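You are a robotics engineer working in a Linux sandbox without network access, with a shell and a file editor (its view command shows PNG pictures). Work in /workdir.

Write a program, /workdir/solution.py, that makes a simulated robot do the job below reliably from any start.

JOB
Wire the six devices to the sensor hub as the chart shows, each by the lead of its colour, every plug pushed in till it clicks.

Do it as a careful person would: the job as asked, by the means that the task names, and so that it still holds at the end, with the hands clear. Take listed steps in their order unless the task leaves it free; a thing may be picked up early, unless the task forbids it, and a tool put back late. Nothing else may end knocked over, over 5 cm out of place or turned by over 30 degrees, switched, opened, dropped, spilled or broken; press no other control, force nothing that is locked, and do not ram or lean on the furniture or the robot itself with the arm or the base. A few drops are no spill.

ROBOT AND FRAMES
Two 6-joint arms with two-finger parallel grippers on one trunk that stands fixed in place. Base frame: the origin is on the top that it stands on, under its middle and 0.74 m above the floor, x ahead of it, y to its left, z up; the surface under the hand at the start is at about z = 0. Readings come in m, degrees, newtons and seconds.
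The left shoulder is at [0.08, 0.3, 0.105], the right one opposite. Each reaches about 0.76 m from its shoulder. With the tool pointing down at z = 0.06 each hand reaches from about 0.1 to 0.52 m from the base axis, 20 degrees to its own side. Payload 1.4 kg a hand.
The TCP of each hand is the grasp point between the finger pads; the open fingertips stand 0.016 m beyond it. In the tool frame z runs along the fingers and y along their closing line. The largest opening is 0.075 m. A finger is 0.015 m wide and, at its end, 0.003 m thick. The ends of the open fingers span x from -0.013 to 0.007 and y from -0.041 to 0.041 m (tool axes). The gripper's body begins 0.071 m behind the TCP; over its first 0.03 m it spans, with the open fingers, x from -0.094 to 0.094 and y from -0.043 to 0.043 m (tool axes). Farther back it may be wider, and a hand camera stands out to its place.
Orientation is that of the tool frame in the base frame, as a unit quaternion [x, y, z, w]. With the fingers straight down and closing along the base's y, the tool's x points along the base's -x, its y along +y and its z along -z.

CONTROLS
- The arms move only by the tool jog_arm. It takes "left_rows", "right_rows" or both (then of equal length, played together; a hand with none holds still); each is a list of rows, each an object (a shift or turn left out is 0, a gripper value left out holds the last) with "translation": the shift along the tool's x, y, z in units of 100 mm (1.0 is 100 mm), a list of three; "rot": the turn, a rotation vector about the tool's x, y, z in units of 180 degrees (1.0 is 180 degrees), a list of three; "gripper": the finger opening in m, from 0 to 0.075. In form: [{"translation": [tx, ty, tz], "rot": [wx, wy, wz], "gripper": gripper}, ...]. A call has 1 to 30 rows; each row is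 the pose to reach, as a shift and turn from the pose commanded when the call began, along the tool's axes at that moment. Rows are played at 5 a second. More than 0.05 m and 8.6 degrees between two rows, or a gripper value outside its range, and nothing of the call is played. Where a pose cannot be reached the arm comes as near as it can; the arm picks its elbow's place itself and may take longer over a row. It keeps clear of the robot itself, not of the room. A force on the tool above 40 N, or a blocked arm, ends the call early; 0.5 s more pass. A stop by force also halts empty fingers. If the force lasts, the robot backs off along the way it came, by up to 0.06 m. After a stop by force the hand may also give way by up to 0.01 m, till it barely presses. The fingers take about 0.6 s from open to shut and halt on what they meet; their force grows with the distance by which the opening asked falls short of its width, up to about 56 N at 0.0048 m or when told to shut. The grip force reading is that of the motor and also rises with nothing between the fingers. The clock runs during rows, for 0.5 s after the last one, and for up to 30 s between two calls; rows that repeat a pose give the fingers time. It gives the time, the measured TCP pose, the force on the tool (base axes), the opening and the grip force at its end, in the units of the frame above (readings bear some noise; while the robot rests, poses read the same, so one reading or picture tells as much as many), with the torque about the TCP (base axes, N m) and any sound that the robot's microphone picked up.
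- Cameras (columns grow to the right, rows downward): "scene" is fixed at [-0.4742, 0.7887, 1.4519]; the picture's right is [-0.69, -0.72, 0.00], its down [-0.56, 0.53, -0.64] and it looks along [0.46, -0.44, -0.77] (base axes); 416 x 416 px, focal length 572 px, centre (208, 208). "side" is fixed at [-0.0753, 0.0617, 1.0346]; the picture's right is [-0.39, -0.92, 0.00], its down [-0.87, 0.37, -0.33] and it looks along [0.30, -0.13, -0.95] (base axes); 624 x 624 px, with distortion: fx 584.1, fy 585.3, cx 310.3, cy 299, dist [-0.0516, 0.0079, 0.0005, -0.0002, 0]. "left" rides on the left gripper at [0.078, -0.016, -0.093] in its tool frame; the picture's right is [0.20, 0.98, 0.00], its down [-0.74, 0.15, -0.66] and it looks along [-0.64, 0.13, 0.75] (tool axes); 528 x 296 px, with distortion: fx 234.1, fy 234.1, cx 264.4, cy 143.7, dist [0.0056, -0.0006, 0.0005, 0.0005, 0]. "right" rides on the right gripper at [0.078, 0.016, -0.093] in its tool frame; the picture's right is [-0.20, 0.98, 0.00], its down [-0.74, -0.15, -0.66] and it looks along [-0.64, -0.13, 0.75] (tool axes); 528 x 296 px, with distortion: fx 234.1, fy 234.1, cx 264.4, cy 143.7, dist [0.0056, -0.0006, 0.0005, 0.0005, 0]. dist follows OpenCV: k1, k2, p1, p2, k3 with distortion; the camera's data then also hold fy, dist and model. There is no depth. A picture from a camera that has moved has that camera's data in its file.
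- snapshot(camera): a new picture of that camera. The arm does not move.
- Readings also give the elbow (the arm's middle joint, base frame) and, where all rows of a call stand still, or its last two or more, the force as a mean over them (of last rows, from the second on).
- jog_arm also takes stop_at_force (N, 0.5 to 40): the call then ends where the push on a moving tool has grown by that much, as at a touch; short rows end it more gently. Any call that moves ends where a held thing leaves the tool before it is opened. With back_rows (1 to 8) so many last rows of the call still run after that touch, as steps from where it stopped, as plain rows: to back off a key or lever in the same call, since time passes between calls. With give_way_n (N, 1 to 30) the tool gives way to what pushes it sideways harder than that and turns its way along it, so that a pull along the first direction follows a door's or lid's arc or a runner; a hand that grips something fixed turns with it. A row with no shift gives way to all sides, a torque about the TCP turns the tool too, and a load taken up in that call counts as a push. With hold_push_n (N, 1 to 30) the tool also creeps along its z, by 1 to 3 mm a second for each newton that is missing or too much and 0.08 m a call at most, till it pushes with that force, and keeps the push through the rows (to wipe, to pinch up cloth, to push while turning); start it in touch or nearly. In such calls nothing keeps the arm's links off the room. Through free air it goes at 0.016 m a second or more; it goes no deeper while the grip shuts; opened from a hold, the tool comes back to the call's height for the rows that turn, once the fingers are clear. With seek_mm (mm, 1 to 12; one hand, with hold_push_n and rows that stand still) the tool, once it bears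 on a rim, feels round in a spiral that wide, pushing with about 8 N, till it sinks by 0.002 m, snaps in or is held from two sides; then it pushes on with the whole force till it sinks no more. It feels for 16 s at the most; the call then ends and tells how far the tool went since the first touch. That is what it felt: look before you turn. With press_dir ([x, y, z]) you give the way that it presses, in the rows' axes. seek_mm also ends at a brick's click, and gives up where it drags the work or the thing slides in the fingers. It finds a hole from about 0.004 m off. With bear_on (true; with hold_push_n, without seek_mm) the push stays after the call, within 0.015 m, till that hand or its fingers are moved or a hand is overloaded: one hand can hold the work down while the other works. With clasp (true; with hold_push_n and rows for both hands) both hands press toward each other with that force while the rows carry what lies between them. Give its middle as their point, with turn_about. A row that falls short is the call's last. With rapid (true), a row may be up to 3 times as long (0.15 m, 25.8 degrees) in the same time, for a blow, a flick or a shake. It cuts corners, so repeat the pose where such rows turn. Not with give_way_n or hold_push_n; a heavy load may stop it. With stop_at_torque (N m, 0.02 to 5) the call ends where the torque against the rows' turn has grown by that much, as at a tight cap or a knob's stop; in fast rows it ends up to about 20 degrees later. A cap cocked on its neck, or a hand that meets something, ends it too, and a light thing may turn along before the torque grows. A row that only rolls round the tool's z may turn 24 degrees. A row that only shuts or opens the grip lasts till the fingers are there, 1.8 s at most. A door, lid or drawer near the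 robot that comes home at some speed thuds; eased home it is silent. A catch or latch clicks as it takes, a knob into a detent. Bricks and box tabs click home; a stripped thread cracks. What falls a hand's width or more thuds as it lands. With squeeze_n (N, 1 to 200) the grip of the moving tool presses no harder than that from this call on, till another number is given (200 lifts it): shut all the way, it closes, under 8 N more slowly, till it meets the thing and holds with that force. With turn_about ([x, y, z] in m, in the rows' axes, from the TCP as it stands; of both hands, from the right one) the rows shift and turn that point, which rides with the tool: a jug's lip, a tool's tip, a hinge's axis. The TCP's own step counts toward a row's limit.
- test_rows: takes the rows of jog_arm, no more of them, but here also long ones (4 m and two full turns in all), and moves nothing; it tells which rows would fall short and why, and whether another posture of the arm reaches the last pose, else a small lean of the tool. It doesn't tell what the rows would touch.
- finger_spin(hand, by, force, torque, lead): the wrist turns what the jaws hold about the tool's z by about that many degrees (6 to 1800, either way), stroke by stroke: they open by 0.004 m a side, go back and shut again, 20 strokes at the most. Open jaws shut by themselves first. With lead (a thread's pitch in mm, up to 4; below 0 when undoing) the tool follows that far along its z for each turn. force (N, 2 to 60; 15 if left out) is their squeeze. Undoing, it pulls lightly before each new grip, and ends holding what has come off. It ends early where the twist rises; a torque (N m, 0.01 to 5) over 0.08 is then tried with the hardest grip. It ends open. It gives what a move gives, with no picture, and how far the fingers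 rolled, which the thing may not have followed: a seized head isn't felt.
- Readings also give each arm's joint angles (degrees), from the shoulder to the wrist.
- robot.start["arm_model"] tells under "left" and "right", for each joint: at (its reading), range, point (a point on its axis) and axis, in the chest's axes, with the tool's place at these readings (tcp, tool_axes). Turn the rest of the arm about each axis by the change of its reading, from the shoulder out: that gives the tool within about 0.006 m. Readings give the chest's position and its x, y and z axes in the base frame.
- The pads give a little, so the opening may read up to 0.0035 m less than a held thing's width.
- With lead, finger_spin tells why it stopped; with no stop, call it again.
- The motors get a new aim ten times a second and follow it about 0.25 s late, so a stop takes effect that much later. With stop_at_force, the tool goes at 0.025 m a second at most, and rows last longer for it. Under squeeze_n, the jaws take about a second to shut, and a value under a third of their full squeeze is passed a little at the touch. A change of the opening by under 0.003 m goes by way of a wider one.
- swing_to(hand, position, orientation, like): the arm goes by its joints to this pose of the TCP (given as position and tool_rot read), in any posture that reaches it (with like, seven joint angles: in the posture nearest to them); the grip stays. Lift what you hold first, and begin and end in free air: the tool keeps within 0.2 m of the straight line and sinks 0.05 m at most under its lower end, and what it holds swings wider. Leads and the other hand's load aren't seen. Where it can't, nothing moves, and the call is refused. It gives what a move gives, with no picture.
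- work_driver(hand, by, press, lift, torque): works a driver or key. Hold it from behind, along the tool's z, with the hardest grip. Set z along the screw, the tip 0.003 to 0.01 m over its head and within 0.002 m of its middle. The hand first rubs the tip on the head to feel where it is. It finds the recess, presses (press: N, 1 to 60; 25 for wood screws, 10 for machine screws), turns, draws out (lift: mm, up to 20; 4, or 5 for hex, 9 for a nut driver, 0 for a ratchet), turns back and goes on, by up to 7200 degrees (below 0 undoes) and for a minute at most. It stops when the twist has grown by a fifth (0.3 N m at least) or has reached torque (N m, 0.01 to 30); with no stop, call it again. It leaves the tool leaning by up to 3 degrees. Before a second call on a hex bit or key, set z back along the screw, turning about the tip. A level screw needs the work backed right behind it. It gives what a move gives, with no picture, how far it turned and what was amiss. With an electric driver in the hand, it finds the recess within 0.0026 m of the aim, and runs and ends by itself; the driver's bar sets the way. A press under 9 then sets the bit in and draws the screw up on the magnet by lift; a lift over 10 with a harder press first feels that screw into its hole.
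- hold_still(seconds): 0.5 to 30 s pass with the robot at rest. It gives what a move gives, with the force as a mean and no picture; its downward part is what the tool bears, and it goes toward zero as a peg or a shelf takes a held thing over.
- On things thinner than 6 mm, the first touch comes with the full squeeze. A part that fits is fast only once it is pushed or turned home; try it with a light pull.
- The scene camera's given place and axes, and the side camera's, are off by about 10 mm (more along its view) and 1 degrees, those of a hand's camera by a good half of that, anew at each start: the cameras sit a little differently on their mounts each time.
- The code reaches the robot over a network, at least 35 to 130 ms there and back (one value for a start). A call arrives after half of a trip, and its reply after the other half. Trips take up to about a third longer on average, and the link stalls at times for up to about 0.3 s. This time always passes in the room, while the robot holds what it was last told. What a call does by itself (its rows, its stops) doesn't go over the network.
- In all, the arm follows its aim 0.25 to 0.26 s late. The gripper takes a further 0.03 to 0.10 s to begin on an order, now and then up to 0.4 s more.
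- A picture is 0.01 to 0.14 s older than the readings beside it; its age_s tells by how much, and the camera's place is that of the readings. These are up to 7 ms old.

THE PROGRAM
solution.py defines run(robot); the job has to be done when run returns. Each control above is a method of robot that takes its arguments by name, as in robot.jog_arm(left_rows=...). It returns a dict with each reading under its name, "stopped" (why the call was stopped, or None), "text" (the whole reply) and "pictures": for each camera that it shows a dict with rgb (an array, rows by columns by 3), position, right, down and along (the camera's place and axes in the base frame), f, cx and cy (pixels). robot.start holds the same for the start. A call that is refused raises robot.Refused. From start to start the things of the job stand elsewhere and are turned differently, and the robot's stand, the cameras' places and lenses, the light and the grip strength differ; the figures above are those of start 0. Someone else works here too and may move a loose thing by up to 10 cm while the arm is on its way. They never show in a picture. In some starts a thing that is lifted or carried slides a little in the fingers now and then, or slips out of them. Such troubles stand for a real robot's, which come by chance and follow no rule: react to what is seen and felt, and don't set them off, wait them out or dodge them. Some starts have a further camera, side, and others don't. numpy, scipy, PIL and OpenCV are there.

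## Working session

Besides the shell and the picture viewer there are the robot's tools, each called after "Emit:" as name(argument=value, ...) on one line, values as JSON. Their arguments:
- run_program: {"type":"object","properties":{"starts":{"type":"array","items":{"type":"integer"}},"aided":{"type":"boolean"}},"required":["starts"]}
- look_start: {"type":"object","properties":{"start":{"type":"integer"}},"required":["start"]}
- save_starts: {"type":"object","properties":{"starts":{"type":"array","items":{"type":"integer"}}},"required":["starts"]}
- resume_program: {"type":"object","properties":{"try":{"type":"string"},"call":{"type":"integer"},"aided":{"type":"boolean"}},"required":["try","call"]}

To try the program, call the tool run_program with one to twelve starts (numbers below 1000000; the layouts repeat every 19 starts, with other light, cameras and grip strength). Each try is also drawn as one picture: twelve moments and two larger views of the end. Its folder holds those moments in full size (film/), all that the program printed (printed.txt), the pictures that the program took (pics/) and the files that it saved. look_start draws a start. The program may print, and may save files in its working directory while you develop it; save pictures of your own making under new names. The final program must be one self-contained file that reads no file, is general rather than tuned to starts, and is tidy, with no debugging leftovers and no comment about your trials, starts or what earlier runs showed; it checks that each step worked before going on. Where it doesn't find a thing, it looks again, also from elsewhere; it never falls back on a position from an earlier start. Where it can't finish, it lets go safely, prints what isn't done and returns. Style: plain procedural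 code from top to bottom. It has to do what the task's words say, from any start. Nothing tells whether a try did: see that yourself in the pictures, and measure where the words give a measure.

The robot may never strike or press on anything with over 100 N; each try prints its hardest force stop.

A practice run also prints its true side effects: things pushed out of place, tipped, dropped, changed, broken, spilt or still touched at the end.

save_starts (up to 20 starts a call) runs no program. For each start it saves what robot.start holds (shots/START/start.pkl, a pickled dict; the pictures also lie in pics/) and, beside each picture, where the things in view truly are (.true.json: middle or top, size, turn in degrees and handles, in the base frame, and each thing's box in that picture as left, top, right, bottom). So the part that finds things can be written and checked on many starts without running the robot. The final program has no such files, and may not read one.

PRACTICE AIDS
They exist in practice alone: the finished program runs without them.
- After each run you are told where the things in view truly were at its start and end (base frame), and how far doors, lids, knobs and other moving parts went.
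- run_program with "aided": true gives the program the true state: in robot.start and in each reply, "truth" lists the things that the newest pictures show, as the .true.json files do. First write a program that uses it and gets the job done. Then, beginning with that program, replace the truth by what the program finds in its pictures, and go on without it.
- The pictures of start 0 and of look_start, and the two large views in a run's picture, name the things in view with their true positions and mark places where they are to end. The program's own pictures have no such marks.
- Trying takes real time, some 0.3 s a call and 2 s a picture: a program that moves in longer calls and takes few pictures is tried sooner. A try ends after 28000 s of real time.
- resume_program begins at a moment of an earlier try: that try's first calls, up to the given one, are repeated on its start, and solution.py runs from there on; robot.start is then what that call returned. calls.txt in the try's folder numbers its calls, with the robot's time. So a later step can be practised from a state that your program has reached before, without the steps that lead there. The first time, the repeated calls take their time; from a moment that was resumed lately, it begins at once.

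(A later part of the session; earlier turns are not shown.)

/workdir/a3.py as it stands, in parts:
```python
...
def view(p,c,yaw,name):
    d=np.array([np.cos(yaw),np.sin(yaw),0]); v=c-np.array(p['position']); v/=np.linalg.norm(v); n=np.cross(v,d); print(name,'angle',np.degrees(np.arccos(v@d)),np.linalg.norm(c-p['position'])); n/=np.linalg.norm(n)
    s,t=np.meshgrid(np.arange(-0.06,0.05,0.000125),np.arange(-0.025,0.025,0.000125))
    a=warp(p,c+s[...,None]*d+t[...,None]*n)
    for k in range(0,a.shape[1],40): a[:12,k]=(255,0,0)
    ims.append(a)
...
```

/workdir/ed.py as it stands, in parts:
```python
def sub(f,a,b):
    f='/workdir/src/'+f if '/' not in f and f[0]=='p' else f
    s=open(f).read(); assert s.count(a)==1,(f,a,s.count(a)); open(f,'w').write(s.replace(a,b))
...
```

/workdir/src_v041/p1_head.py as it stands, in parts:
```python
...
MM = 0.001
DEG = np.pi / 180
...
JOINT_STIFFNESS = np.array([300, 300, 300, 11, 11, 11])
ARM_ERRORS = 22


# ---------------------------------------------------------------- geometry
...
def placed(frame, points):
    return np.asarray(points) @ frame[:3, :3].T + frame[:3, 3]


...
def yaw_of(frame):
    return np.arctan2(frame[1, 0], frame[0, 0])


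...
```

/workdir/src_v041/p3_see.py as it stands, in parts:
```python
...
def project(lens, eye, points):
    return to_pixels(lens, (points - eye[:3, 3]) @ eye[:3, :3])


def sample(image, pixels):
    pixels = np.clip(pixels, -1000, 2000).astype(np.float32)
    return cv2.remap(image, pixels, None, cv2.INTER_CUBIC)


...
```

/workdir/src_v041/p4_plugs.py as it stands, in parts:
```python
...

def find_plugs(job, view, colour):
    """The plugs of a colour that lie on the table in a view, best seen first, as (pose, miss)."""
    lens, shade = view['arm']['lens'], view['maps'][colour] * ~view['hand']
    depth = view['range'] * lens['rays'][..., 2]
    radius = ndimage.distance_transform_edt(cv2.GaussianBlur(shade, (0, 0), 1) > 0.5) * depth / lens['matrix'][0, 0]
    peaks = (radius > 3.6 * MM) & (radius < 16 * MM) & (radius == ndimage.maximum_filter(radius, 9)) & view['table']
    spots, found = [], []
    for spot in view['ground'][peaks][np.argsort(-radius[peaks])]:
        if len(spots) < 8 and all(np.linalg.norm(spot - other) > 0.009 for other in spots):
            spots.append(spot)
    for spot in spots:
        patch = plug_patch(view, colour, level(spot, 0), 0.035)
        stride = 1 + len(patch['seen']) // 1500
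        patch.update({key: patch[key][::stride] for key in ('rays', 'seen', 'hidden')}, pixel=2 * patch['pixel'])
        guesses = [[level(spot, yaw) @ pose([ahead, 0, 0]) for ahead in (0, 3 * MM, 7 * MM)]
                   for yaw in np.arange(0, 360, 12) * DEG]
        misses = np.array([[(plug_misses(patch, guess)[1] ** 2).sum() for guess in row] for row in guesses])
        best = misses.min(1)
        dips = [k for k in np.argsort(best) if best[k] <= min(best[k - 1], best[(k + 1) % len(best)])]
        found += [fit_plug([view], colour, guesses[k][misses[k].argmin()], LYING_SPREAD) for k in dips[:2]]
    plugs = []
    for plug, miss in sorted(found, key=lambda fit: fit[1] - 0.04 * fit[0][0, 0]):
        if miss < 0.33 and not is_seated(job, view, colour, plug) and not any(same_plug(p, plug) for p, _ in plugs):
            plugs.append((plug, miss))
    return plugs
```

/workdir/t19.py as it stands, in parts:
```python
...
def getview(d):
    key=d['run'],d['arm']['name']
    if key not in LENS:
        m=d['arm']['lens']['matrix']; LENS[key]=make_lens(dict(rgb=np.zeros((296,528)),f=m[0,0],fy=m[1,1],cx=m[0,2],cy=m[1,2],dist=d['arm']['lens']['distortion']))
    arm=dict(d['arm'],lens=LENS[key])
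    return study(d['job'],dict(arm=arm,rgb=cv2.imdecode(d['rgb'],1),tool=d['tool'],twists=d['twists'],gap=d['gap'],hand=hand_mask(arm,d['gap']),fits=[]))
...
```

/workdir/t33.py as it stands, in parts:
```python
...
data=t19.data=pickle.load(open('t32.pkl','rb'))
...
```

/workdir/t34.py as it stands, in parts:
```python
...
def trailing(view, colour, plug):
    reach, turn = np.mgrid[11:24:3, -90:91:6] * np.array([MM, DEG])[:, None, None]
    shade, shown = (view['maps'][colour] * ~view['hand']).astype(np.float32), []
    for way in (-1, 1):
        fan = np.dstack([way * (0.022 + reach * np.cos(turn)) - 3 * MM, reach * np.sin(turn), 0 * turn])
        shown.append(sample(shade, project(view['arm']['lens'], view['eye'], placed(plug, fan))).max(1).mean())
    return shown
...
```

```bash
cd /workdir && sed -n 421,810p src/p6_job.py
```

```text
    """The roll about the plug's axis that suits the arm best at a socket, and what it costs."""
    costs = {roll: strain(arm, plugging_pose(job, socket, held, roll, PIN_DEPTH + 0.02)) + abs(roll) / 150
             for roll in range(-30, 31, 10)}
    roll = min(costs, key=costs.get)
    return roll, costs[roll]


def arch(job, arm, twin, lane):
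    """Poses that take the held plug to y = lane so high that its cable, fast in socket twin, is off the table."""
    start, anchor = hand_pose(arm)[:3, 3], socket_points(job['rail'])[twin] + [-0.02, 0, 0.01]
    goals = [pose(start + [0, 0, 0.05], hand_pose(arm)[:3, :3])]
    for y, rise in ((start[1], 72), ((start[1] + lane) / 2, 80), (lane, 72), (lane, 45), (lane, 20)):
        reach = np.sqrt(max(TETHER ** 2 - (y - anchor[1]) ** 2, 0.12 ** 2))
        place = [anchor[0] - min(reach * np.cos(rise * DEG), 0.18), y, anchor[2] + reach * np.sin(rise * DEG)]
        goal = pose(place, attitude(tilt=GRIP_TILT + 130 * max(place[2] - 0.1, 0)))
        if strain(arm, goal) < 0.8:
            goals.append(goal)
    dbg('note', s='arch%d' % len(goals))
    return goals


def take_aim(job, arm, colour, socket, held, side):
    """Hold the plug to one side of its socket and look at both.

    Gives (its pose in the hand, the socket's shifts), or None if it can't be brought there.
    """
    goal = plugging_pose(job, socket, held, best_roll(job, arm, socket, held)[0], 0)
    stands = [pose([-back, aside * 38 * MM, 22 * MM]) @ goal for aside in (side, -side) for back in (0.045, 0.03)]
    stand = min(stands, key=lambda stand: max(strain(arm, stand), 0.9))
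    if not carry(job, arm, colour, route(job, arm, stand)) or not holding(arm):
        return None
    move(job, arm, [stand], rest=2)
    view = look(job, arm)
    shifts = [shift[1:] for seen, shift in sight_sockets(job, view).items() if seen == socket]
    return held_pose(job, view, colour, held, CARRIED_SPREAD), shifts


def push_home(job, arm, socket, held, shift, face):
    """Line the plug up, feel for the socket from just before depth face, and push till it clicks.

    Gives None if it clicked. If not, it draws back and gives (the depth where the pin met the face, whether it jammed).
    """
    def at(depth):
        return plugging_pose(job, socket, held, roll, depth, shift)

    def pin_depth():
        return (placed(hand_pose(arm), pin) - frame[:3, 3]) @ frame[:3, 0]

    roll, frame = best_roll(job, arm, socket, held)[0], socket_frame(job, socket)
    pin, before = placed(held, [PIN_END, 0, 0]), at(face - 22 * MM)
    if not (move(job, arm, [pose([0, 0, 12 * MM]) @ before, before], pace=0.015, rest=0)
            and settle(job, arm, at(face - 8 * MM)) and holding(arm)):
        return face, False
    dbg('extra', n=look(job, arm) and 0)
    dbg('lined', socket=socket, tip=placed(hand_pose(arm), pin), target=frame[:3, 3], plug=hand_pose(arm) @ held, roll=roll)
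    job['heard'], slack = '', face - 8 * MM - pin_depth()
    for depth in face + np.arange(1, 23, 3) * MM:
        going = move(job, arm, [at(depth)], pace=0.004, rest=1, touching=True)
        dbg('step', depth=depth, read=pin_depth(), tip=placed(hand_pose(arm), pin) - frame[:3, 3])
        if not going or depth - pin_depth() > max(slack, 0) + 2.5 * MM:
            break
    face, jammed = pin_depth(), False
    for force, least in PUSHES:
        if not going or 'snap' in job['heard'] or pin_depth() < face + least:
            break
        jammed = least > 0
        going = (lean_on(job, arm, at(pin_depth() + 2 * MM), pin, frame[:3, 0] * force)
                 and (force < 15 or keeps_pushing(job, arm)))
        dbg('push', force=force, tip=placed(hand_pose(arm), pin) - frame[:3, 3], heard=job['heard'], last=False)
    lean_on(job, arm, pose(-3 * MM * frame[:3, 0]) @ hand_pose(arm), pin, np.zeros(3))
    dbg('pushed', heard=job['heard'])
    if 'snap' in job['heard']:
        if 'pop' not in job['heard'].split('snap')[-1]:
            return None
        job['pops'] -= 1
    move(job, arm, [at(face - 20 * MM)], pace=0.008, rest=0, touching=True)
    return np.clip(face - 2 * MM, -6 * MM, 12 * MM), jammed or not going


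def let_go(job, arm):
    set_fingers(job, arm, SLIM)
    move(job, arm, [hand_pose(arm) @ pose([0, 0, -0.04])], pace=0.012, rest=0)


def plug_in(job, arm, colour, socket, held):
    """Seat the plug in the hand in a socket and let go of it. False with the plug still held, or lost.

    A miss is tried again at the next aim, a jam at the same one with the hand leaning back, clear of the device.
    """
    aims, leans = list(AIMS), list(LEANS)
    face, shifts, side = 0, [], np.sign(hand_pose(arm)[1, 3] - socket_points(job['rail'])[socket, 1])
    for attempt in range(len(AIMS)):
        if attempt in (0, 1, 4):
            sighted = take_aim(job, arm, colour, socket, held, side)
            if sighted is None:
                break
            held, shifts, side = sighted[0], shifts + sighted[1], -side
        if not holding(arm):
            break
        leaning = held @ pose([PIN_END, 0, 0], turned([0, leans[0], 0])) @ pose([-PIN_END, 0, 0])
        outcome = push_home(job, arm, socket, leaning, aims[0] + (np.mean(shifts, 0) if shifts else 0), face)
        if outcome is None:
            let_go(job, arm)
            return True
        face, jammed = outcome
        if jammed and len(leans) == 1:
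            break
        (leans if jammed else aims).pop(0)
    return False


def deliver(job, arm, colour, socket, held, direct):
    """Put the plug in the hand into its socket if it can go there directly, or else lay it down. True if it clicked."""
    plug, tugs = hand_pose(arm) @ held, job['tugs'][colour]
    twin, lane = sum(job['wiring'][colour]) - socket, socket_points(job['rail'])[socket, 1]
    if direct and twin in job['filled'] and any(passes(plug, lane, other) for other in sum(job['loose'].values(), [])):
        carry(job, arm, colour, arch(job, arm, twin, lane))
    if direct and job['tugs'][colour] == tugs and plug_in(job, arm, colour, socket, held):
        job['filled'][socket], job['tried'][colour], job['laid'][colour] = colour, [], []
        dbg('filled', colour=colour, socket=socket)
        return True
    job['loose'][colour].append(put_down(job, arm, colour, held, socket) if arm['gap'] > 0.001 else plug)
    return False


def is_hooked(job, colour):
    """Whether another lead has dragged this one away from its sockets, as happens if the two are hooked together."""
    if len(job['loose'][colour]) < 2 or colour not in job['bends'] or job['laid'][colour]:
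        return False
    home = socket_points(job['rail'])[list(job['wiring'][colour]), 1].mean()
    now = max(abs(bend_of(plug)[1] - home) for plug in job['loose'][colour])
    return now > max(abs(job['bends'][colour][1] - home) + 0.1, 0.24)


def connect(job, colour, place, socket, aside=False, stuck=False):
    """Put the loose plug that lies nearest to place into a socket, or only lay it aside.

    A lead that is stuck or hooked is lifted clear first. Gives how much of a setback the attempt was.
    """
    view, plugs = search(job, colour, place[:2, 3])
    stuck = stuck or is_hooked(job, colour)
    for plug in sorted(plugs, key=lambda plug: np.linalg.norm((plug - place)[:3, 3])):
        choice = choose_grip(job, colour, plug, socket)
        if choice is not None:
            break
    else:
        dbg('note', s='NO GRIP' if plugs else 'NOT FOUND')
        job['tried'][colour].append('misled')
        return RETHINK / 2
    arm, grip, foremost, direct = choice
    dbg('choice', colour=colour, socket=socket, plug=plug)
    dbg('note', s='%s%s%s' % (arm['name'][0], '' if direct else grip, ' ASIDE' if aside else ''))
    job['overview'] = view
    picked = pick_up(job, arm, colour, plug, grip, foremost)
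    if picked is None:
        return 1
    job['loose'][colour] = sorted(job['loose'][colour], key=lambda other: np.linalg.norm((other - plug)[:3, 3]))[1:]
    if stuck:
        lift_clear(job, arm, colour, picked[0], socket)
    direct = direct and picked[1] and not aside
    return 0 if deliver(job, arm, colour, socket, picked[0], direct) or not direct else RETHINK / 3


# ---------------------------------------------------------------- plugs that are seated

def seize(job, arm, socket):
    """Grip the plug in a socket. False, with the hand drawn back, if it got no hold."""
    goal = plugging_pose(job, socket, usual_hold(), best_roll(job, arm, socket, usual_hold())[0], PIN_DEPTH)
    take_turn(job, arm)
    arm['opening'], job['heard'] = SLIM, ''
    if not travel(job, arm, goal @ pose([0, 0, -0.04])):
        return False
    if settle(job, arm, goal, pace=0.008) and set_fingers(job, arm, 0) and holding(arm):
        return True
    let_go(job, arm)
    return False


def work_plug(job, arm, socket, forces, sound):
    """Push the seized plug in, or pull it out, harder and harder till it makes the sound. True if it did."""
    pin, axis = placed(usual_hold(), [PIN_END, 0, 0]), socket_frame(job, socket)[:3, 0]
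    start = hand_pose(arm)
    for force in forces:
        if not (lean_on(job, arm, start, pin, axis * force) and keeps_pushing(job, arm)) or sound in job['heard']:
            break
    dbg('note', s='work%d:%d%s' % (socket, force, sound in job['heard']))
    lean_on(job, arm, hand_pose(arm), pin, np.zeros(3))
    return sound in job['heard']


def handiest(job, sockets):
    """The arm that gets at these sockets best, the first above all."""
    def cost(arm):
        costs = [min(best_roll(job, arm, socket, usual_hold())[1], 2) for socket in sockets]
        return costs[0] > 1.1, sum(costs)

    return min(job['arms'].values(), key=cost)


def change_ends(job, colour):
    """Free a lead whose loose end is stuck: unplug its seated end, lift it clear and put that in the other socket."""
    socket, other = sorted(job['wiring'][colour], key=lambda socket: socket not in job['filled'])
    arm = handiest(job, (socket, other))
    dbg('choice', colour=colour, socket=other, plug=socket_frame(job, socket))
    dbg('note', s='SWAP')
    if not seize(job, arm, socket):
        return
    if not work_plug(job, arm, socket, (-15, -19, -23, -27), 'pop'):
        let_go(job, arm)
        return
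    del job['filled'][socket]
    job['pops'] -= 1
    move(job, arm, [pose([-0.025, 0, 0]) @ hand_pose(arm)], pace=0.01, rest=0)
    lift_clear(job, arm, colour, usual_hold(), other)
    deliver(job, arm, colour, other, usual_hold(), best_roll(job, arm, other, usual_hold())[1] < 1.1)


# ---------------------------------------------------------------- the order of work

def passes(plug, lane, other):
    """Whether a plug that is taken to y = lane draws its cable across another."""
    return min(plug[1, 3], lane) < other[1, 3] < max(plug[1, 3], lane)


def moves_of(job, colour):
    """A lead's remaining moves as (plug, socket), the shortest first. The other end then creeps outward."""
    plugs, lanes = job['loose'][colour], socket_points(job['rail'])[:, 1]
    sockets = [socket for socket in job['wiring'][colour] if socket not in job['filled']]
    if len(plugs) < 2:
        return list(zip(plugs, sockets))
    k, socket = min(itertools.product((0, 1), sockets), key=lambda pair: abs(plugs[pair[0]][1, 3] - lanes[pair[1]]))
    outward = np.sign((plugs[1 - k] - plugs[k])[1, 3])
    twin = pose([0.015, 0.03 * outward, 0]) @ plugs[1 - k] @ level([0, 0, 0], 25 * DEG * outward)
    return [(plugs[k], socket), (twin, sum(sockets) - socket)]


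def cable_course(job, colour, moves):
    """Points (x, y) along a lead while these moves of it are still to be made."""
    share = np.linspace(0, 1, 40)[:, None]
    seats = [socket_points(job['rail'])[socket, :2] - [0.02, 0]
             for socket in job['wiring'][colour] if socket not in [goal for _, goal in moves]]
    if not moves:
        span = seats[1] - seats[0]
        depth = 0.03 + 0.43 * np.sqrt(max(0.38 ** 2 - span @ span, 0))
        return seats[0] + span * (1 - np.cos(share * np.pi)) / 2 - np.sin(share * np.pi) ** 0.6 * [depth, 0]
    strands = [placed(plug, share * [-0.2, 0, 0])[:, :2] for plug, _ in moves]
    strands += [seat + share * [-0.22, 0] + share ** 2 * [0, 0.8 * (strands[0][-1, 1] - seat[1])] for seat in seats]
    return np.vstack(strands)


def covers(course, plug):
    """Near 1 if a cable's course runs over a plug, near 0 if it stays well away."""
    body = placed(plug, [[-0.02, 0, 0], [0, 0, 0], [0.015, 0, 0]])[:, :2]
    return np.exp(-(np.linalg.norm(course[:, None] - body, axis=2).min() / 0.03) ** 2)


def hindrance(job, colour, plug, socket, first, other, rest):
    """How much another lead, with the moves rest still to be made, hinders a move of this one."""
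    lanes = socket_points(job['rail'])[:, 1]
    low, high = np.sort(lanes[list(job['wiring'][other])])
    cost = covers(cable_course(job, other, rest), plug) * (0.7 if rest else 1 + (high - low > 0.25))
    swept = 1.5 if first and abs(plug[1, 3] - lanes[socket]) > 0.15 else 0.2
    cost += sum(swept * passes(plug, lanes[socket], loose) + 0.01 * (lanes[goal] > lanes[socket])
                for loose, goal in rest)
    # Leads that end far apart cannot both be plugged in once they are hooked together.
    if abs(lanes[list(job['wiring'][colour])].mean() - (low + high) / 2) > 0.22:
        touching = np.linalg.norm(job['bends'].get(colour, 9) - job['bends'].get(other, 0)) < 0.12
        cost += 2 * (first and touching and len(rest) == 1) + 2 * (not rest and low < plug[1, 3] < high)
    return cost


def best_order(job):
    """All remaining moves as (colour, plug, socket), in the order in which the leads hinder each other least."""
    leads = [(colour, moves_of(job, colour)) for colour in COLOURS]
    costs = {(i, k, j, done): hindrance(job, colour, *moves[k], k < len(moves) - 1, other, others[done:])
             for i, (colour, moves) in enumerate(leads) for k in range(len(moves))
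             for j, (other, others) in enumerate(leads) if j != i for done in range(len(others) + 1)}
    best = {}
    for state in itertools.product(*(range(len(moves), -1, -1) for _, moves in leads)):
        options = []
        for i, (colour, moves) in enumerate(leads):
            if state[i] < len(moves):
                cost, order = best[(*state[:i], state[i] + 1, *state[i + 1:])]
                cost += sum(costs[i, state[i], j, done] for j, done in enumerate(state) if j != i)
                options.append((cost, [(colour, *moves[state[i]])] + order))
        best[state] = min(options, key=lambda option: option[0], default=(0, []))
    dbg('plan', cost=best[state][0], order=[move[0][0] + str(move[2]) for move in best[state][1]])
    return best[state][1]


# ---------------------------------------------------------------- the job

def strike_off(job, view):
    """Take the sockets that a view shows empty off the list of filled ones. Gives how many those were."""
    emptied = set(empty_sockets(job, view)) & set(job['filled'])
    for socket in emptied:
        dbg('note', s='EMPTY%d' % socket)
        job['loose'][job['filled'].pop(socket)].append(socket_frame(job, socket) @ pose([-0.06, 0, 0]))
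    return len(emptied)


def inspect(job):
    """Look along the rail for sockets that are empty again, then press the plugs home if there is cause.

    There is if a pop is still unexplained, and at the end, as a tugged plug may creep out a little without a sound.
    """
    unexplained, job['pops'] = job['pops'], 0
    for arm in job['arms'].values():
        take_turn(job, arm)
        arm['opening'] = WIDE
        for aside in (0.06, 0.2, 0.33):
            place = [job['rail'][0] - 0.11, job['rail'][1] + arm['side'] * aside, 0.11]
            if travel(job, arm, pose(place, attitude(tilt=25)), pace=0.04):
                unexplained -= strike_off(job, look(job, arm))
    for socket in sorted(job['filled'], reverse=True):
        if socket in job['filled'] and (unexplained > 0 or not any(job['loose'].values())):
            arm = handiest(job, [socket])
            if seize(job, arm, socket) or seize(job, arm, socket):
                unexplained -= work_plug(job, arm, socket, (16, 19) if unexplained > 0 else (16,), 'snap')
                let_go(job, arm)
            else:
                dbg('note', s='NOSEIZE%d' % socket)
                unexplained -= strike_off(job, look(job, arm))


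def next_move(job, setbacks):
    """What to do now, as (colour, plug, socket, aside). A plug that lies below the next socket is laid aside first."""
    order = best_order(job)
    colour, plug, socket = min(order, key=lambda step: setbacks[step[0]] // (RETHINK + 4))
    for other, plugs in job['loose'].items():
        for blocker in plugs:
            if blocker is not plug and below(job, socket, blocker) > 0.3 and job['cleared'].count((other, socket)) < 2:
                job['cleared'].append((other, socket))
                steps = [step for step in order if step[0] == other and step[2] != socket]
                return other, blocker, min(steps, key=lambda step: abs((step[1] - blocker)[1, 3]))[2], True
    return colour, plug, socket, False


def wire_up(job):
    """Plug in lead after lead till a last look along the rail finds nothing amiss."""
    setbacks = dict.fromkeys(COLOURS, 0)
    for _ in range(PATIENCE):
        dbg('checkpoint')
        if job['pops'] or not any(job['loose'].values()):
            inspect(job)
            if not job['pops'] and not any(job['loose'].values()):
                return
            continue
        colour, plug, socket, aside = next_move(job, setbacks)
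        before, tugs = setbacks[colour], job['tugs'][colour]
        setback = max(connect(job, colour, plug, socket, aside), RETHINK / 2 * (job['tugs'][colour] > tugs))
        setbacks[colour] = 0 if socket in job['filled'] else before + setback
        if setbacks[colour] // RETHINK > before // RETHINK and not job['pops']:
            if len(job['loose'][colour]) == 1:
                change_ends(job, colour)
            else:
                twin = max(job['loose'][colour], key=lambda other: np.linalg.norm((other - plug)[:3, 3]))
                connect(job, colour, twin, socket, stuck=True)
    for colour, plugs in job['loose'].items():
        if plugs:
            print(f'Not done: the {colour} lead is not plugged in at both ends.')


def run(robot):
    job = {'robot': robot, 'arms': {name: make_arm(robot.start, name) for name in ('left', 'right')},
           'rail': np.r_[0.45, 0, SOCKET_HEIGHT, np.zeros(2 + len(SOCKET_PLACES))],
           'loose': {colour: [pose([0.33, 0, 0]), pose([0.33, 0, 0])] for colour in COLOURS},
           'tried': {colour: [] for colour in COLOURS}, 'laid': {colour: [] for colour in COLOURS},
           'views': [], 'overview': None, 'sightings': [], 'bends': {}, 'filled': {}, 'cleared': [],
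           'tugs': dict.fromkeys(COLOURS, 0), 'wiring': None, 'heard': '', 'pops': 0, 'working': None}
    dbg('job', job=job)
    for arm in job['arms'].values():
        move(job, arm, [pose([0.28, arm['side'] * 0.34, 0.18], attitude(tilt=8))], pace=0.04, rest=0)
    if not all(survey(job, arm) or survey(job, arm) for arm in reversed(job['arms'].values())):
        print('Not done: the sockets were not found, so nothing is wired.')
        return
    job['wiring'] = read_chart(job)
    dbg('note', s='' if job['wiring'] == {'yellow': (3, 1), 'grey': (4, 0), 'blue': (5, 9), 'orange': (6, 2), 'purple': (7, 11), 'green': (8, 10)} else 'CHART WRONG')
    if job['wiring'] is None:
        print('Not done: the chart could not be read, so nothing is wired.')
    else:
        wire_up(job)
    for arm in job['arms'].values():
        park(job, arm)
```

```bash
cd /workdir && cat t33.py t34.py t32.py dev_tail.py build.py bb.sh; cat src/p5_chart.py
```

```text
# grey detector incl. direction
from t19 import *
import t19
data=t19.data=pickle.load(open('t32.pkl','rb'))
def heading(d,t):
    lead=[k for k in d['truth'] if k['name']=='grey lead']
    a=np.array([np.cos((t['yaw']+90)*DEG),np.sin((t['yaw']+90)*DEG)])
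    for c in (lead[0]['corners'] if lead else []):
        o=np.array(c[:2])-t['centre'][:2]
        if 0.017<abs(o@a)<0.032 and abs(o[0]*a[1]-o[1]*a[0])<0.005: return -np.sign(o@a)*a
def one(i):
    d=data[i]; v=getview(d); fits=find_plugs(d['job'],v,'grey')
    ts=[t for t in d['truth'] or [] if t['name']=='grey plug' and t['centre'][2]<0.028]
    res=[]
    for p,m in fits:
        e=min([np.linalg.norm((p[:3,3]-t['centre'])[:2]) for t in ts],default=9); c=np.nan
        if e<0.02:
            h=heading(d,min(ts,key=lambda t:np.linalg.norm((p[:3,3]-t['centre'])[:2])))
            if h is not None: c=h@p[:2,0]
        res.append((m,e,c,p))
    vis=[]
    for t in ts:
        px=project(v['arm']['lens'],v['eye'],np.array(t['centre'])).round().astype(int)
        if 25<px[0]<503 and 20<px[1]<276 and v['table'][px[1],px[0]]:
            vis.append(min([m for p,m in fits if np.linalg.norm((p[:3,3]-t['centre'])[:2])<0.02],default=9))
    return res,vis
if __name__=='__main__':
    with Pool(2) as p: R=p.map(one,range(len(data)),8)
    pickle.dump(R,open('t33.pkl','wb'))
    F=np.array([(m,e,c,p[0,0],i) for i,(r,_) in enumerate(R) for m,e,c,p in r]); T=np.array([m for _,v in R for m in v])
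    for lo,hi in ((-1,.1),(.1,.2),(.2,.5)):
        s=(F[:,0]>=lo)&(F[:,0]<hi); t=s&(F[:,1]<0.02)
        print('miss',lo,hi,'true',t.sum(),'right way',(t&(F[:,2]>0.7)).sum(),'reversed',(t&(F[:,2]<-0.7)).sum(),'askew',(t&(np.abs(F[:,2])<=0.7)).sum(),'false',(s&~t).sum())
    print('visible',len(T),'good',(T<0.2).sum(),'poor',((T>=0.2)&(T<1)).sum(),'missed',(T>1).sum())
    print('reversed',[(int(f[4]),data[int(f[4])]['run'][1:].replace('_start',':'),round(f[0],2)) for f in F if f[2]<-0.7])
from t33 import *
def trailing(view, colour, plug):
    reach, turn = np.mgrid[11:24:3, -90:91:6] * np.array([MM, DEG])[:, None, None]
    shade, shown = (view['maps'][colour] * ~view['hand']).astype(np.float32), []
    for way in (-1, 1):
        fan = np.dstack([way * (0.022 + reach * np.cos(turn)) - 3 * MM, reach * np.sin(turn), 0 * turn])
        shown.append(sample(shade, project(view['arm']['lens'], view['eye'], placed(plug, fan))).max(1).mean())
    return shown
R=pickle.load(open('t33.pkl','rb')); out=[]
for i,(r,_) in enumerate(R):
    if r:
        v=getview(data[i])
        for m,e,c,p in r: out.append((i,m,e,c,*trailing(v,'grey',p)))
O=np.array(out); D=O[:,4]-O[:,5]
for name,s in (('right',O[:,3]>0.7),('rev',O[:,3]<-0.7),('unknown',np.isnan(O[:,3])&(O[:,2]<0.02)),('false',O[:,2]>=0.02)):
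    print(name,s.sum(),np.histogram(D[s],[-1.1,-.6,-.3,-.1,.1,.3,.6,1.1])[0],'back',np.histogram(O[s,4],[0,.1,.3,.5,.8,1.1])[0])
print(O[(O[:,3]>0.7)&(D<0.1)]); print(O[O[:,3]<-0.7]); print(O[np.isnan(O[:,3])&(O[:,2]<0.02)&(D<0.1)])
# collect views from above in which grey was searched
from show import *
data=[]
for d in sorted(glob.glob('runs/03[1278]_*')+glob.glob('runs/028_*')+glob.glob('runs/041_*')):
    run=d.split('/')[1]
    V,end=getviews(run); L,st,_=loadrun(run); n=-1; C=[(t,blob) for tag,t,c,blob in pickle.load(open(d+'/check.pkl','rb')) if tag=='checkpoint']
    ks=[]
    for tag,t,c,k,truth in L:
        if tag=='look': n+=1
        if tag=='search' and k['colour']=='grey': ks.append(n)
    if len(ks)>50: ks=ks[:10]+ks[10::max(1,len(ks)//40)]
    for k in ks:
        v=V[k]; job=pickle.loads([b for t,b in C if t<=v['t']][-1])[0]
        lens=dict(v['arm']['lens']); lens.pop('rays'); 
        data.append(dict(run=run,k=k,rgb=cv2.imencode('.png',v['rgb'])[1],arm=dict(v['arm'],lens=lens),tool=v['tool'],twists=v['twists'],gap=v['gap'],truth=v['truth'],job=dict(rail=v['rail'],filled=job['filled'])))
pickle.dump(data,open('t32.pkl','wb')); print(len(data))


import pickle as _pickle, traceback as _tb, time as _time
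_LOG = []
_CHECK = []
_STATE = {'clock': 0, 'truth': None, 'calls': 0}


def dbg(tag, **data):
    import copy
    if tag == 'job':
        _STATE['job'] = data['job']; return
    if tag in ('checkpoint', 'grip'):
        job = _STATE['job']
        rays = {n: a['lens'].pop('rays') for n, a in job['arms'].items()}
        blob = _pickle.dumps(({k: v for k, v in job.items() if k not in ('robot', 'views', 'overview')}, data))
        for n, a in job['arms'].items(): a['lens']['rays'] = rays[n]
        _CHECK.append((tag, _STATE['clock'], _STATE['calls'], blob))
        if tag == 'checkpoint': return
    if tag == 'top':
        for cam in ('scene', 'side'):
            if cam in _STATE['job']['robot'].start['pictures'] or (cam == 'side' and _STATE.get('side')):
                try: _STATE['job']['robot'].snapshot(camera=cam)
                except Exception: pass
    if tag == 'look':
        v = data.pop('view')
        data.update(arm=v['arm']['name'], png=cv2.imencode('.png', v['rgb'])[1].tobytes(), tool=v['tool'], twists=v['twists'], gap=v['gap'])
    _LOG.append((tag, _STATE['clock'], _STATE['calls'], copy.deepcopy(data), _STATE['truth']))
    if _STATE['clock'] > _LIMIT and not _STATE.get('over'):
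        _STATE['over'] = True
        raise TimeoutError('dev limit')


class _Proxy:
    def __init__(s, robot):
        s.robot = robot; s.start = robot.start; s.Refused = robot.Refused

    def __getattr__(s, name):
        def call(**k):
            r = getattr(s.robot, name)(**k)
            _STATE['calls'] += 1
            _STATE['clock'] = r.get('clock', _STATE['clock']); _STATE['truth'] = r.get('truth')
            extra = {a: b for a, b in r.items() if a not in s.start and not a.startswith(('left', 'right', 'chest', 'clock', 'text', 'pictures')) and 'joints allow' not in a and 'mean' not in a and a not in ('taken', 'truth')}
            if name != 'snapshot':
                _LOG.append(('reply', _STATE['clock'], _STATE['calls'], dict(extra=extra, stopped=r.get('stopped'), **{a: r.get(a) for a in ('left_ft_force', 'right_ft_force', 'left_finger_gap', 'right_finger_gap', 'left_grasp_force', 'right_grasp_force')}), None))
            return r
        return call


_run = run


def run(robot):
    try:
        if _RESUME:
            import base64, zlib
            job, data = _pickle.loads(zlib.decompress(base64.b64decode(_RESUME[1])))
            _STATE.update(job=job, calls=_RESUME[0], clock=_RESUME[2])
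            for a in job['arms'].values():
                m = a['lens']['matrix']
                a['lens'] = make_lens(dict(rgb=np.zeros((296, 528)), f=m[0, 0], fy=m[1, 1], cx=m[0, 2], cy=m[1, 2], dist=a['lens']['distortion']))
            job['robot'] = _Proxy(robot); robot.start.setdefault('pictures', {}).update(scene=None, side=None)
            experiment(job, data)
        else:
            _run(_Proxy(robot))
    except Exception:
        print(_tb.format_exc()[-500:] if 'dev limit' not in _tb.format_exc() else 'dev limit')
    job = _STATE.get('job', {})
    _pickle.dump(_CHECK, open('check.pkl', 'wb'))
    print('filled', len(job.get('filled', {})), 'clock', _STATE['clock'])
    _pickle.dump((_LOG, robot.start, {k: v for k, v in job.items() if k not in ('robot', 'sightings', 'views', 'overview')}), open('log.pkl', 'wb'))


def experiment(job, data):
    wire_up(job)

"""build.py final | LIMIT | LIMIT RUN TIME TAG [experiment.py]: join src/p*.py into solution.py"""
import glob,sys,re,pickle,base64,zlib
a=sys.argv[1:]
src=''.join(open(f).read() for f in sorted(glob.glob('/workdir/src/p*.py')))
if a==['final']:
    src=''.join(l for l in src.splitlines(True) if not l.lstrip().startswith('dbg('))
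else:
    src+=open('/workdir/dev_tail.py').read()+'\n_LIMIT = %s\n_RESUME = None\n'%(a[0] if a else 1500)
    if a[1:]:
        d=(glob.glob(f'/workdir/runs/{a[1]}') or glob.glob(f'/workdir/runs/{a[1]}*'))[0]
        tag,t,c,blob=[k for k in pickle.load(open(d+'/check.pkl','rb')) if k[1]<=float(a[2]) and k[0]==a[3]][-1]
        src+='_RESUME = (%d, %r, %r)\n'%(c,base64.b64encode(zlib.compress(blob)),t)
        if a[4:]: src+=open(a[4]).read()
        print('resume try',d.split('/')[-1],'call',c,'time',t)
compile(src,'solution.py','exec'); open('/workdir/solution.py','w').write(src); print(len(src.splitlines()),'lines')
#!/bin/bash
python3 b2.py "$@" | sed -E 's/ E[0-9,]+>/ >/; s/ hov([0-9]+) m([0-9.]+|inf) p[-0-9/]+/ h\1/; s/ [AG]-?[0-9.]+ m([0-9.]+|inf)//g; s/drag( -?[0-9]+)* (-?[0-9]+)/drag\2/g; s/( \?){4,}/ ?+/g' | cut -c1-${W:-190}
# ---------------------------------------------------------------- the chart

def flattened(view, frame, left, right, top, bottom, step):
    """The pixels of a rectangle in a frame's y-z plane, and which of them the hand leaves free."""
    y, z = np.meshgrid(np.arange(left, right, -step), np.arange(top, bottom, -step))
    pixels = project(view['arm']['lens'], eye_of(view), placed(frame, np.dstack([0 * y, y, z])))
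    return pixels, sample(1 - view['hand'].astype(np.float32), pixels) > 0.5


def ink_of(image, stroke):
    """How much darker than the ground each pixel of print is, given the widest stroke in pixels."""
    light = cv2.GaussianBlur(image.mean(2, dtype=np.float32), (0, 0), stroke / 12) + 2
    return 1 - light / ndimage.grey_closing(light, stroke)


def label_words(job, socket):
    """The two words above a device's socket, each from the view that shows it whole and largest."""
    def worth(view):
        pixels, free = flattened(view, *line)
        return free.mean() ** 20 * cv2.contourArea(pixels[[0, 0, -1, -1], [0, -1, -1, 0]].astype(np.float32))

    words = []
    for top, bottom in LABEL_LINES:
        line = socket_frame(job, socket), LABEL_HALF, -LABEL_HALF, top, bottom, 0.5 * MM
        view = max(job['views'], key=worth)
        ink = ink_of(sample(view['rgb'], flattened(view, *line)[0]), 15)
        strength = np.sort(ink, axis=0)[-8:].mean(0)
        columns = np.nonzero(strength > 0.45 * np.percentile(strength, 90))[0]
        words.append(ink[:, columns.min():columns.max() + 1] if len(columns) > 20 else ink)
    return words


def word_likeness(ink, word):
    """How well a word, at any size, matches something in a strip of print."""
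    sized = [cv2.resize(word, None, fx=scale, fy=scale, interpolation=cv2.INTER_AREA)
             for scale in np.geomspace(0.45, 0.85, 22)]
    return max(cv2.matchTemplate(ink, one, cv2.TM_CCOEFF_NORMED).max() for one in sized)


def chart_evidence(job):
    """For each row of the chart, how well each device's name and each colour fit it."""
    chart = level(job['rail'][:3], job['rail'][3]) @ pose(CHART_FOOT, turned([0, CHART_LEAN, 0]))
    labels = [label_words(job, socket) for socket in DEVICES]
    names, lines = np.zeros((len(CHART_ROWS), len(DEVICES), 2)), np.zeros((len(CHART_ROWS), len(COLOURS)))
    for view in job['views']:
        maps = colour_maps(view['rgb'], ~view['hand'])[0]
        for row, z in enumerate(CHART_ROWS):
            pixels, free = flattened(view, chart, *CHART_NAMES, z + 0.018, z - 0.018, MM)
            if free.mean() > 0.4:
                ink = ink_of(sample(view['rgb'], pixels), 11)
                ink[~free] = np.indices(free.shape).sum(0)[~free] % 2 / 3
                names[row] = np.maximum(names[row], [[word_likeness(ink, word) for word in label] for label in labels])
            pixels, free = flattened(view, chart, *CHART_LINES, z + 0.012, z - 0.016, 2 * MM)
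            for k, colour in enumerate(HUES):
                lines[row, k] += (sample(maps[colour].astype(np.float32), pixels) * free).max(0).sum()
    return names.mean(2), lines / np.maximum(lines.sum(0), 10)


def pairing(scores):
    """The column that goes with each row, and by how much that beats the next best pairing."""
    rows, columns = linear_sum_assignment(-scores)
    totals = []
    for barred in zip(rows, columns):
        others = scores.copy()
        others[barred] = -1
        totals.append(others[linear_sum_assignment(-others)].sum())
    return columns, scores[rows, columns].sum() - max(totals)


def read_chart(job):
    """The port and the device's socket for each colour, or None. It looks on till the reading is clear."""
    further = [(arm, viewpoint) for viewpoint in CHART_VIEWS for arm in job['arms'].values()]
    while True:
        (devices, sure_names), (colours, sure_lines) = map(pairing, chart_evidence(job))
        dbg('note', s='chart %.2f %.2f' % (sure_names, sure_lines))
        if sure_lines > 0.4 and sure_names > (0.15 if further else 0.04):
            return {COLOURS[colour]: (port, DEVICES[device])
                    for port, colour, device in zip(HUB_PORTS, colours, devices)}
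        if not further:
            return None
        look_from(job, *further.pop(0))
```

```bash
cd /workdir && cat ed.py lib.py && python3 - <<'E'
from ed import *
sub(P,'''def find_plugs(job, view, colour):''','''def trailing(view, colour, plug):
    """How much more of its colour shows behind a plug, where its cable leaves, than before it."""
    reach, turn = np.mgrid[11:24:3, -90:91:6] * np.array([MM, DEG])[:, None, None]
    shade, shown = (view['maps'][colour] * ~view['hand']).astype(np.float32), []
    for way in (-1, 1):
        fan = np.dstack([way * (0.022 + reach * np.cos(turn)) - 3 * MM, reach * np.sin(turn), 0 * turn])
        shown.append(sample(shade, project(view['arm']['lens'], view['eye'], placed(plug, fan))).max(1).mean())
    return shown[0] - shown[1]


def find_plugs(job, view, colour):''')
sub(P,'''key=lambda fit: fit[1] - 0.04 * fit[0][0, 0]):''','''key=lambda fit: fit[1] - 0.04 * fit[0][0, 0] - TW * trailing(view, colour, fit[0])):''')
sub(H,"ARM_ERRORS = 22\n","ARM_ERRORS = 22\nimport os; TW = float(os.environ.get('TW', 0))\n")
E
for w in 0.06 0.12; do TW=$w python3 t33.py; done
```

```text
def sub(f,a,b):
    f='/workdir/src/'+f if '/' not in f and f[0]=='p' else f
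    s=open(f).read(); assert s.count(a)==1,(f,a,s.count(a)); open(f,'w').write(s.replace(a,b))
def cut(f,name,new):
    f='/workdir/src/'+f
    s=open(f).read(); i=s.index('def %s('%name); j=s.find('\n\n\n',i)
    open(f,'w').write(s[:i]+new.strip('\n')+(s[j:] if j>0 else '\n') if new else s[:i]+s[j+3:])
H,A,S,P,C,J='p1_head.py','p2_arm.py','p3_see.py','p4_plugs.py','p5_chart.py','p6_job.py'
import os; os.environ['OMP_NUM_THREADS']='1'; os.environ['OPENBLAS_NUM_THREADS']='1'
import glob,pickle,time,sys
DBG=[]
def dbg(tag,**k): DBG.append((tag,k))
exec(''.join(open(f).read() for f in sorted(glob.glob('/workdir/src/p*.py'))))
from util import save,grid,up,load
np.set_printoptions(precision=2,suppress=True,linewidth=190)
miss -1 0.1 true 308 right way 292 reversed 0 askew 0 false 2
miss 0.1 0.2 true 69 right way 33 reversed 2 askew 0 false 4
miss 0.2 0.5 true 24 right way 8 reversed 4 askew 2 false 24
visible 406 good 355 poor 23 missed 28
reversed [(36, '28:32', np.float64(0.15)), (473, '41:76', np.float64(0.19)), (474, '41:76', np.float64(0.31)), (475, '41:76', np.float64(0.27)), (476, '41:76', np.float64(0.25)), (477, '41:76', np.float64(0.2))]
miss -1 0.1 true 307 right way 292 reversed 0 askew 0 false 2
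miss 0.1 0.2 true 68 right way 33 reversed 2 askew 0 false 4
miss 0.2 0.5 true 26 right way 6 reversed 6 askew 2 false 24
visible 406 good 353 poor 25 missed 28
reversed [(36, '28:32', np.float64(0.15)), (62, '28:35', np.float64(0.3)), (65, '28:35', np.float64(0.29)), (473, '41:76', np.float64(0.19)), (474, '41:76', np.float64(0.31)), (475, '41:76', np.float64(0.27)), (476, '41:76', np.float64(0.25)), (477, '41:76', np.float64(0.2))]
```

```bash
cd /workdir && cat mv.py t19.py && cat > t35.py <<'E'
from t33 import *
import sys
ims=[]
for i in map(int,sys.argv[1:]):
    d=data[i]; v=getview(d); fits=find_plugs(d['job'],v,'grey')
    im=v['rgb'].copy(); g=np.repeat((v['maps']['grey']*255).astype(np.uint8)[...,None],3,2)
    p,m=fits[0]; c=project(v['arm']['lens'],v['eye'],p[:3,3]).round().astype(int)
    x0,y0=np.clip(c[0]-70,0,528-140),np.clip(c[1]-70,0,296-140)
    a=[cv2.resize(k[y0:y0+140,x0:x0+140],None,fx=2.5,fy=2.5,interpolation=cv2.INTER_CUBIC) for k in (im,g)]
    for p,m in fits:
        e=((project(v['arm']['lens'],v['eye'],placed(p,[[-0.025,0,0],[0.025,0,0]]))-[x0,y0])*2.5).round().astype(int)
        cv2.arrowedLine(a[1],tuple(map(int,e[0])),tuple(map(int,e[1])),(255,0,0),1)
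        print(i,d['run'],d['k'],round(m,2),round(trailing(v,'grey',p),2),p[:3,3],yaw_of(p)/DEG)
    ims.append(np.vstack(a))
cv2.imwrite('v/t.png',np.hstack(ims)[...,::-1])
E
TW=0.06 python3 t35.py 36 473 474 475 477
```

```text
"""mv.py RUN s:v s:v ...: grid of views from several starts"""
from show import *
a=sys.argv[1:]; ims=[]; C={}
for x in a[1:]:
    s,k=x.split(':')
    if s not in C: C[s]=getviews(a[0]+'_start'+s)[0]
    ims.append(draw(C[s][int(k)],x))
save('t',grid(ims,2 if len(ims)<5 else 3))
# score the grey detector
from show import *
from multiprocessing import Pool
data=pickle.load(open('t18.pkl','rb'))
LENS={}
def getview(d):
    key=d['run'],d['arm']['name']
    if key not in LENS:
        m=d['arm']['lens']['matrix']; LENS[key]=make_lens(dict(rgb=np.zeros((296,528)),f=m[0,0],fy=m[1,1],cx=m[0,2],cy=m[1,2],dist=d['arm']['lens']['distortion']))
    arm=dict(d['arm'],lens=LENS[key])
    return study(d['job'],dict(arm=arm,rgb=cv2.imdecode(d['rgb'],1),tool=d['tool'],twists=d['twists'],gap=d['gap'],hand=hand_mask(arm,d['gap']),fits=[]))
def one(i):
    d=data[i]; v=getview(d); fits=find_plugs(d['job'],v,'grey')
    ts=[t for t in d['truth'] if t['name']=='grey plug' and t['centre'][2]<0.028]
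    res=[]; ERR=[]
    for p,m in fits:
        e=min([np.linalg.norm((p[:3,3]-t['centre'])[:2]) for t in ts],default=9)
        res.append((m,e,p))
        if e<0.018:
            t=min(ts,key=lambda t:np.linalg.norm((p[:3,3]-t['centre'])[:2])); ERR.append((m,(p[:3,3]-t['centre'])@p[:3,0],(p[:3,3]-t['centre'])@p[:3,1],(yaw_of(p)/DEG-t['yaw'])%180-90,yaw_of(p)/DEG,i,*p[:2,3]))
    vis=[]
    for t in ts:
        px=project(v['arm']['lens'],v['eye'],np.array(t['centre'])).round().astype(int)
        if 25<px[0]<503 and 20<px[1]<276 and v['table'][px[1],px[0]]:
            vis.append((min([m for p,m in fits if np.linalg.norm((p[:3,3]-t['centre'])[:2])<0.018],default=9),t['centre']))
    return res,vis,ERR
if __name__=='__main__':
    with Pool(2) as p: R=p.map(one,range(len(data)),8)
    E=np.array(sum([r[2] for r in R],[])); R=[r[:2] for r in R]
    print('along sd %.1f mean %.1f aside sd %.1f yaw sd %.1f; >6mm %d; backward %d'%(E[:,1].std()/MM,E[:,1].mean()/MM,E[:,2].std()/MM,E[:,3].std(),(np.abs(E[:,1]-E[:,1].mean())>0.006).sum(),(np.abs(E[:,4])>120).sum()))
    pickle.dump(R,open('t19.pkl','wb'))
    F=np.array([(m,e) for r,_ in R for m,e,_ in r]); T=np.array([m for _,v in R for m,_ in v])
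    for lo,hi in ((0,.1),(.1,.2),(.2,.33)):
        s=(F[:,0]>=lo)&(F[:,0]<hi); print('miss',lo,hi,'true',(F[s,1]<0.018).sum(),'false',(F[s,1]>=0.018).sum())
    print('visible',len(T),'good',(T<0.2).sum(),'poor',((T>=0.2)&(T<1)).sum(),'missed',(T>1).sum())
    import collections
    print('false',collections.Counter(data[i]['run'][1:].replace('_start',':') for i,(r,_) in enumerate(R) for m,e,_ in r if e>=0.018).most_common(12))
    print('missed',collections.Counter(data[i]['run'][1:].replace('_start',':') for i,(_,v) in enumerate(R) for m,_ in v if m>0.2).most_common(12))
36 028_start32 39 0.02 1.03 [0.39 0.13 0.01] 15.10690441403712
36 028_start32 39 0.15 0.0 [0.42 0.04 0.01] 146.1282766319702
473 041_start76 170 0.19 1.02 [0.37 0.29 0.01] 107.68601138058249
474 041_start76 171 0.27 1.01 [0.37 0.27 0.01] 32.42645853395327
474 041_start76 171 0.31 1.01 [0.37 0.29 0.01] 102.89177538634341
475 041_start76 172 0.27 0.83 [0.37 0.29 0.01] 106.11584495340533
477 041_start76 174 0.2 0.99 [0.37 0.29 0.01] 106.61253645275055
```

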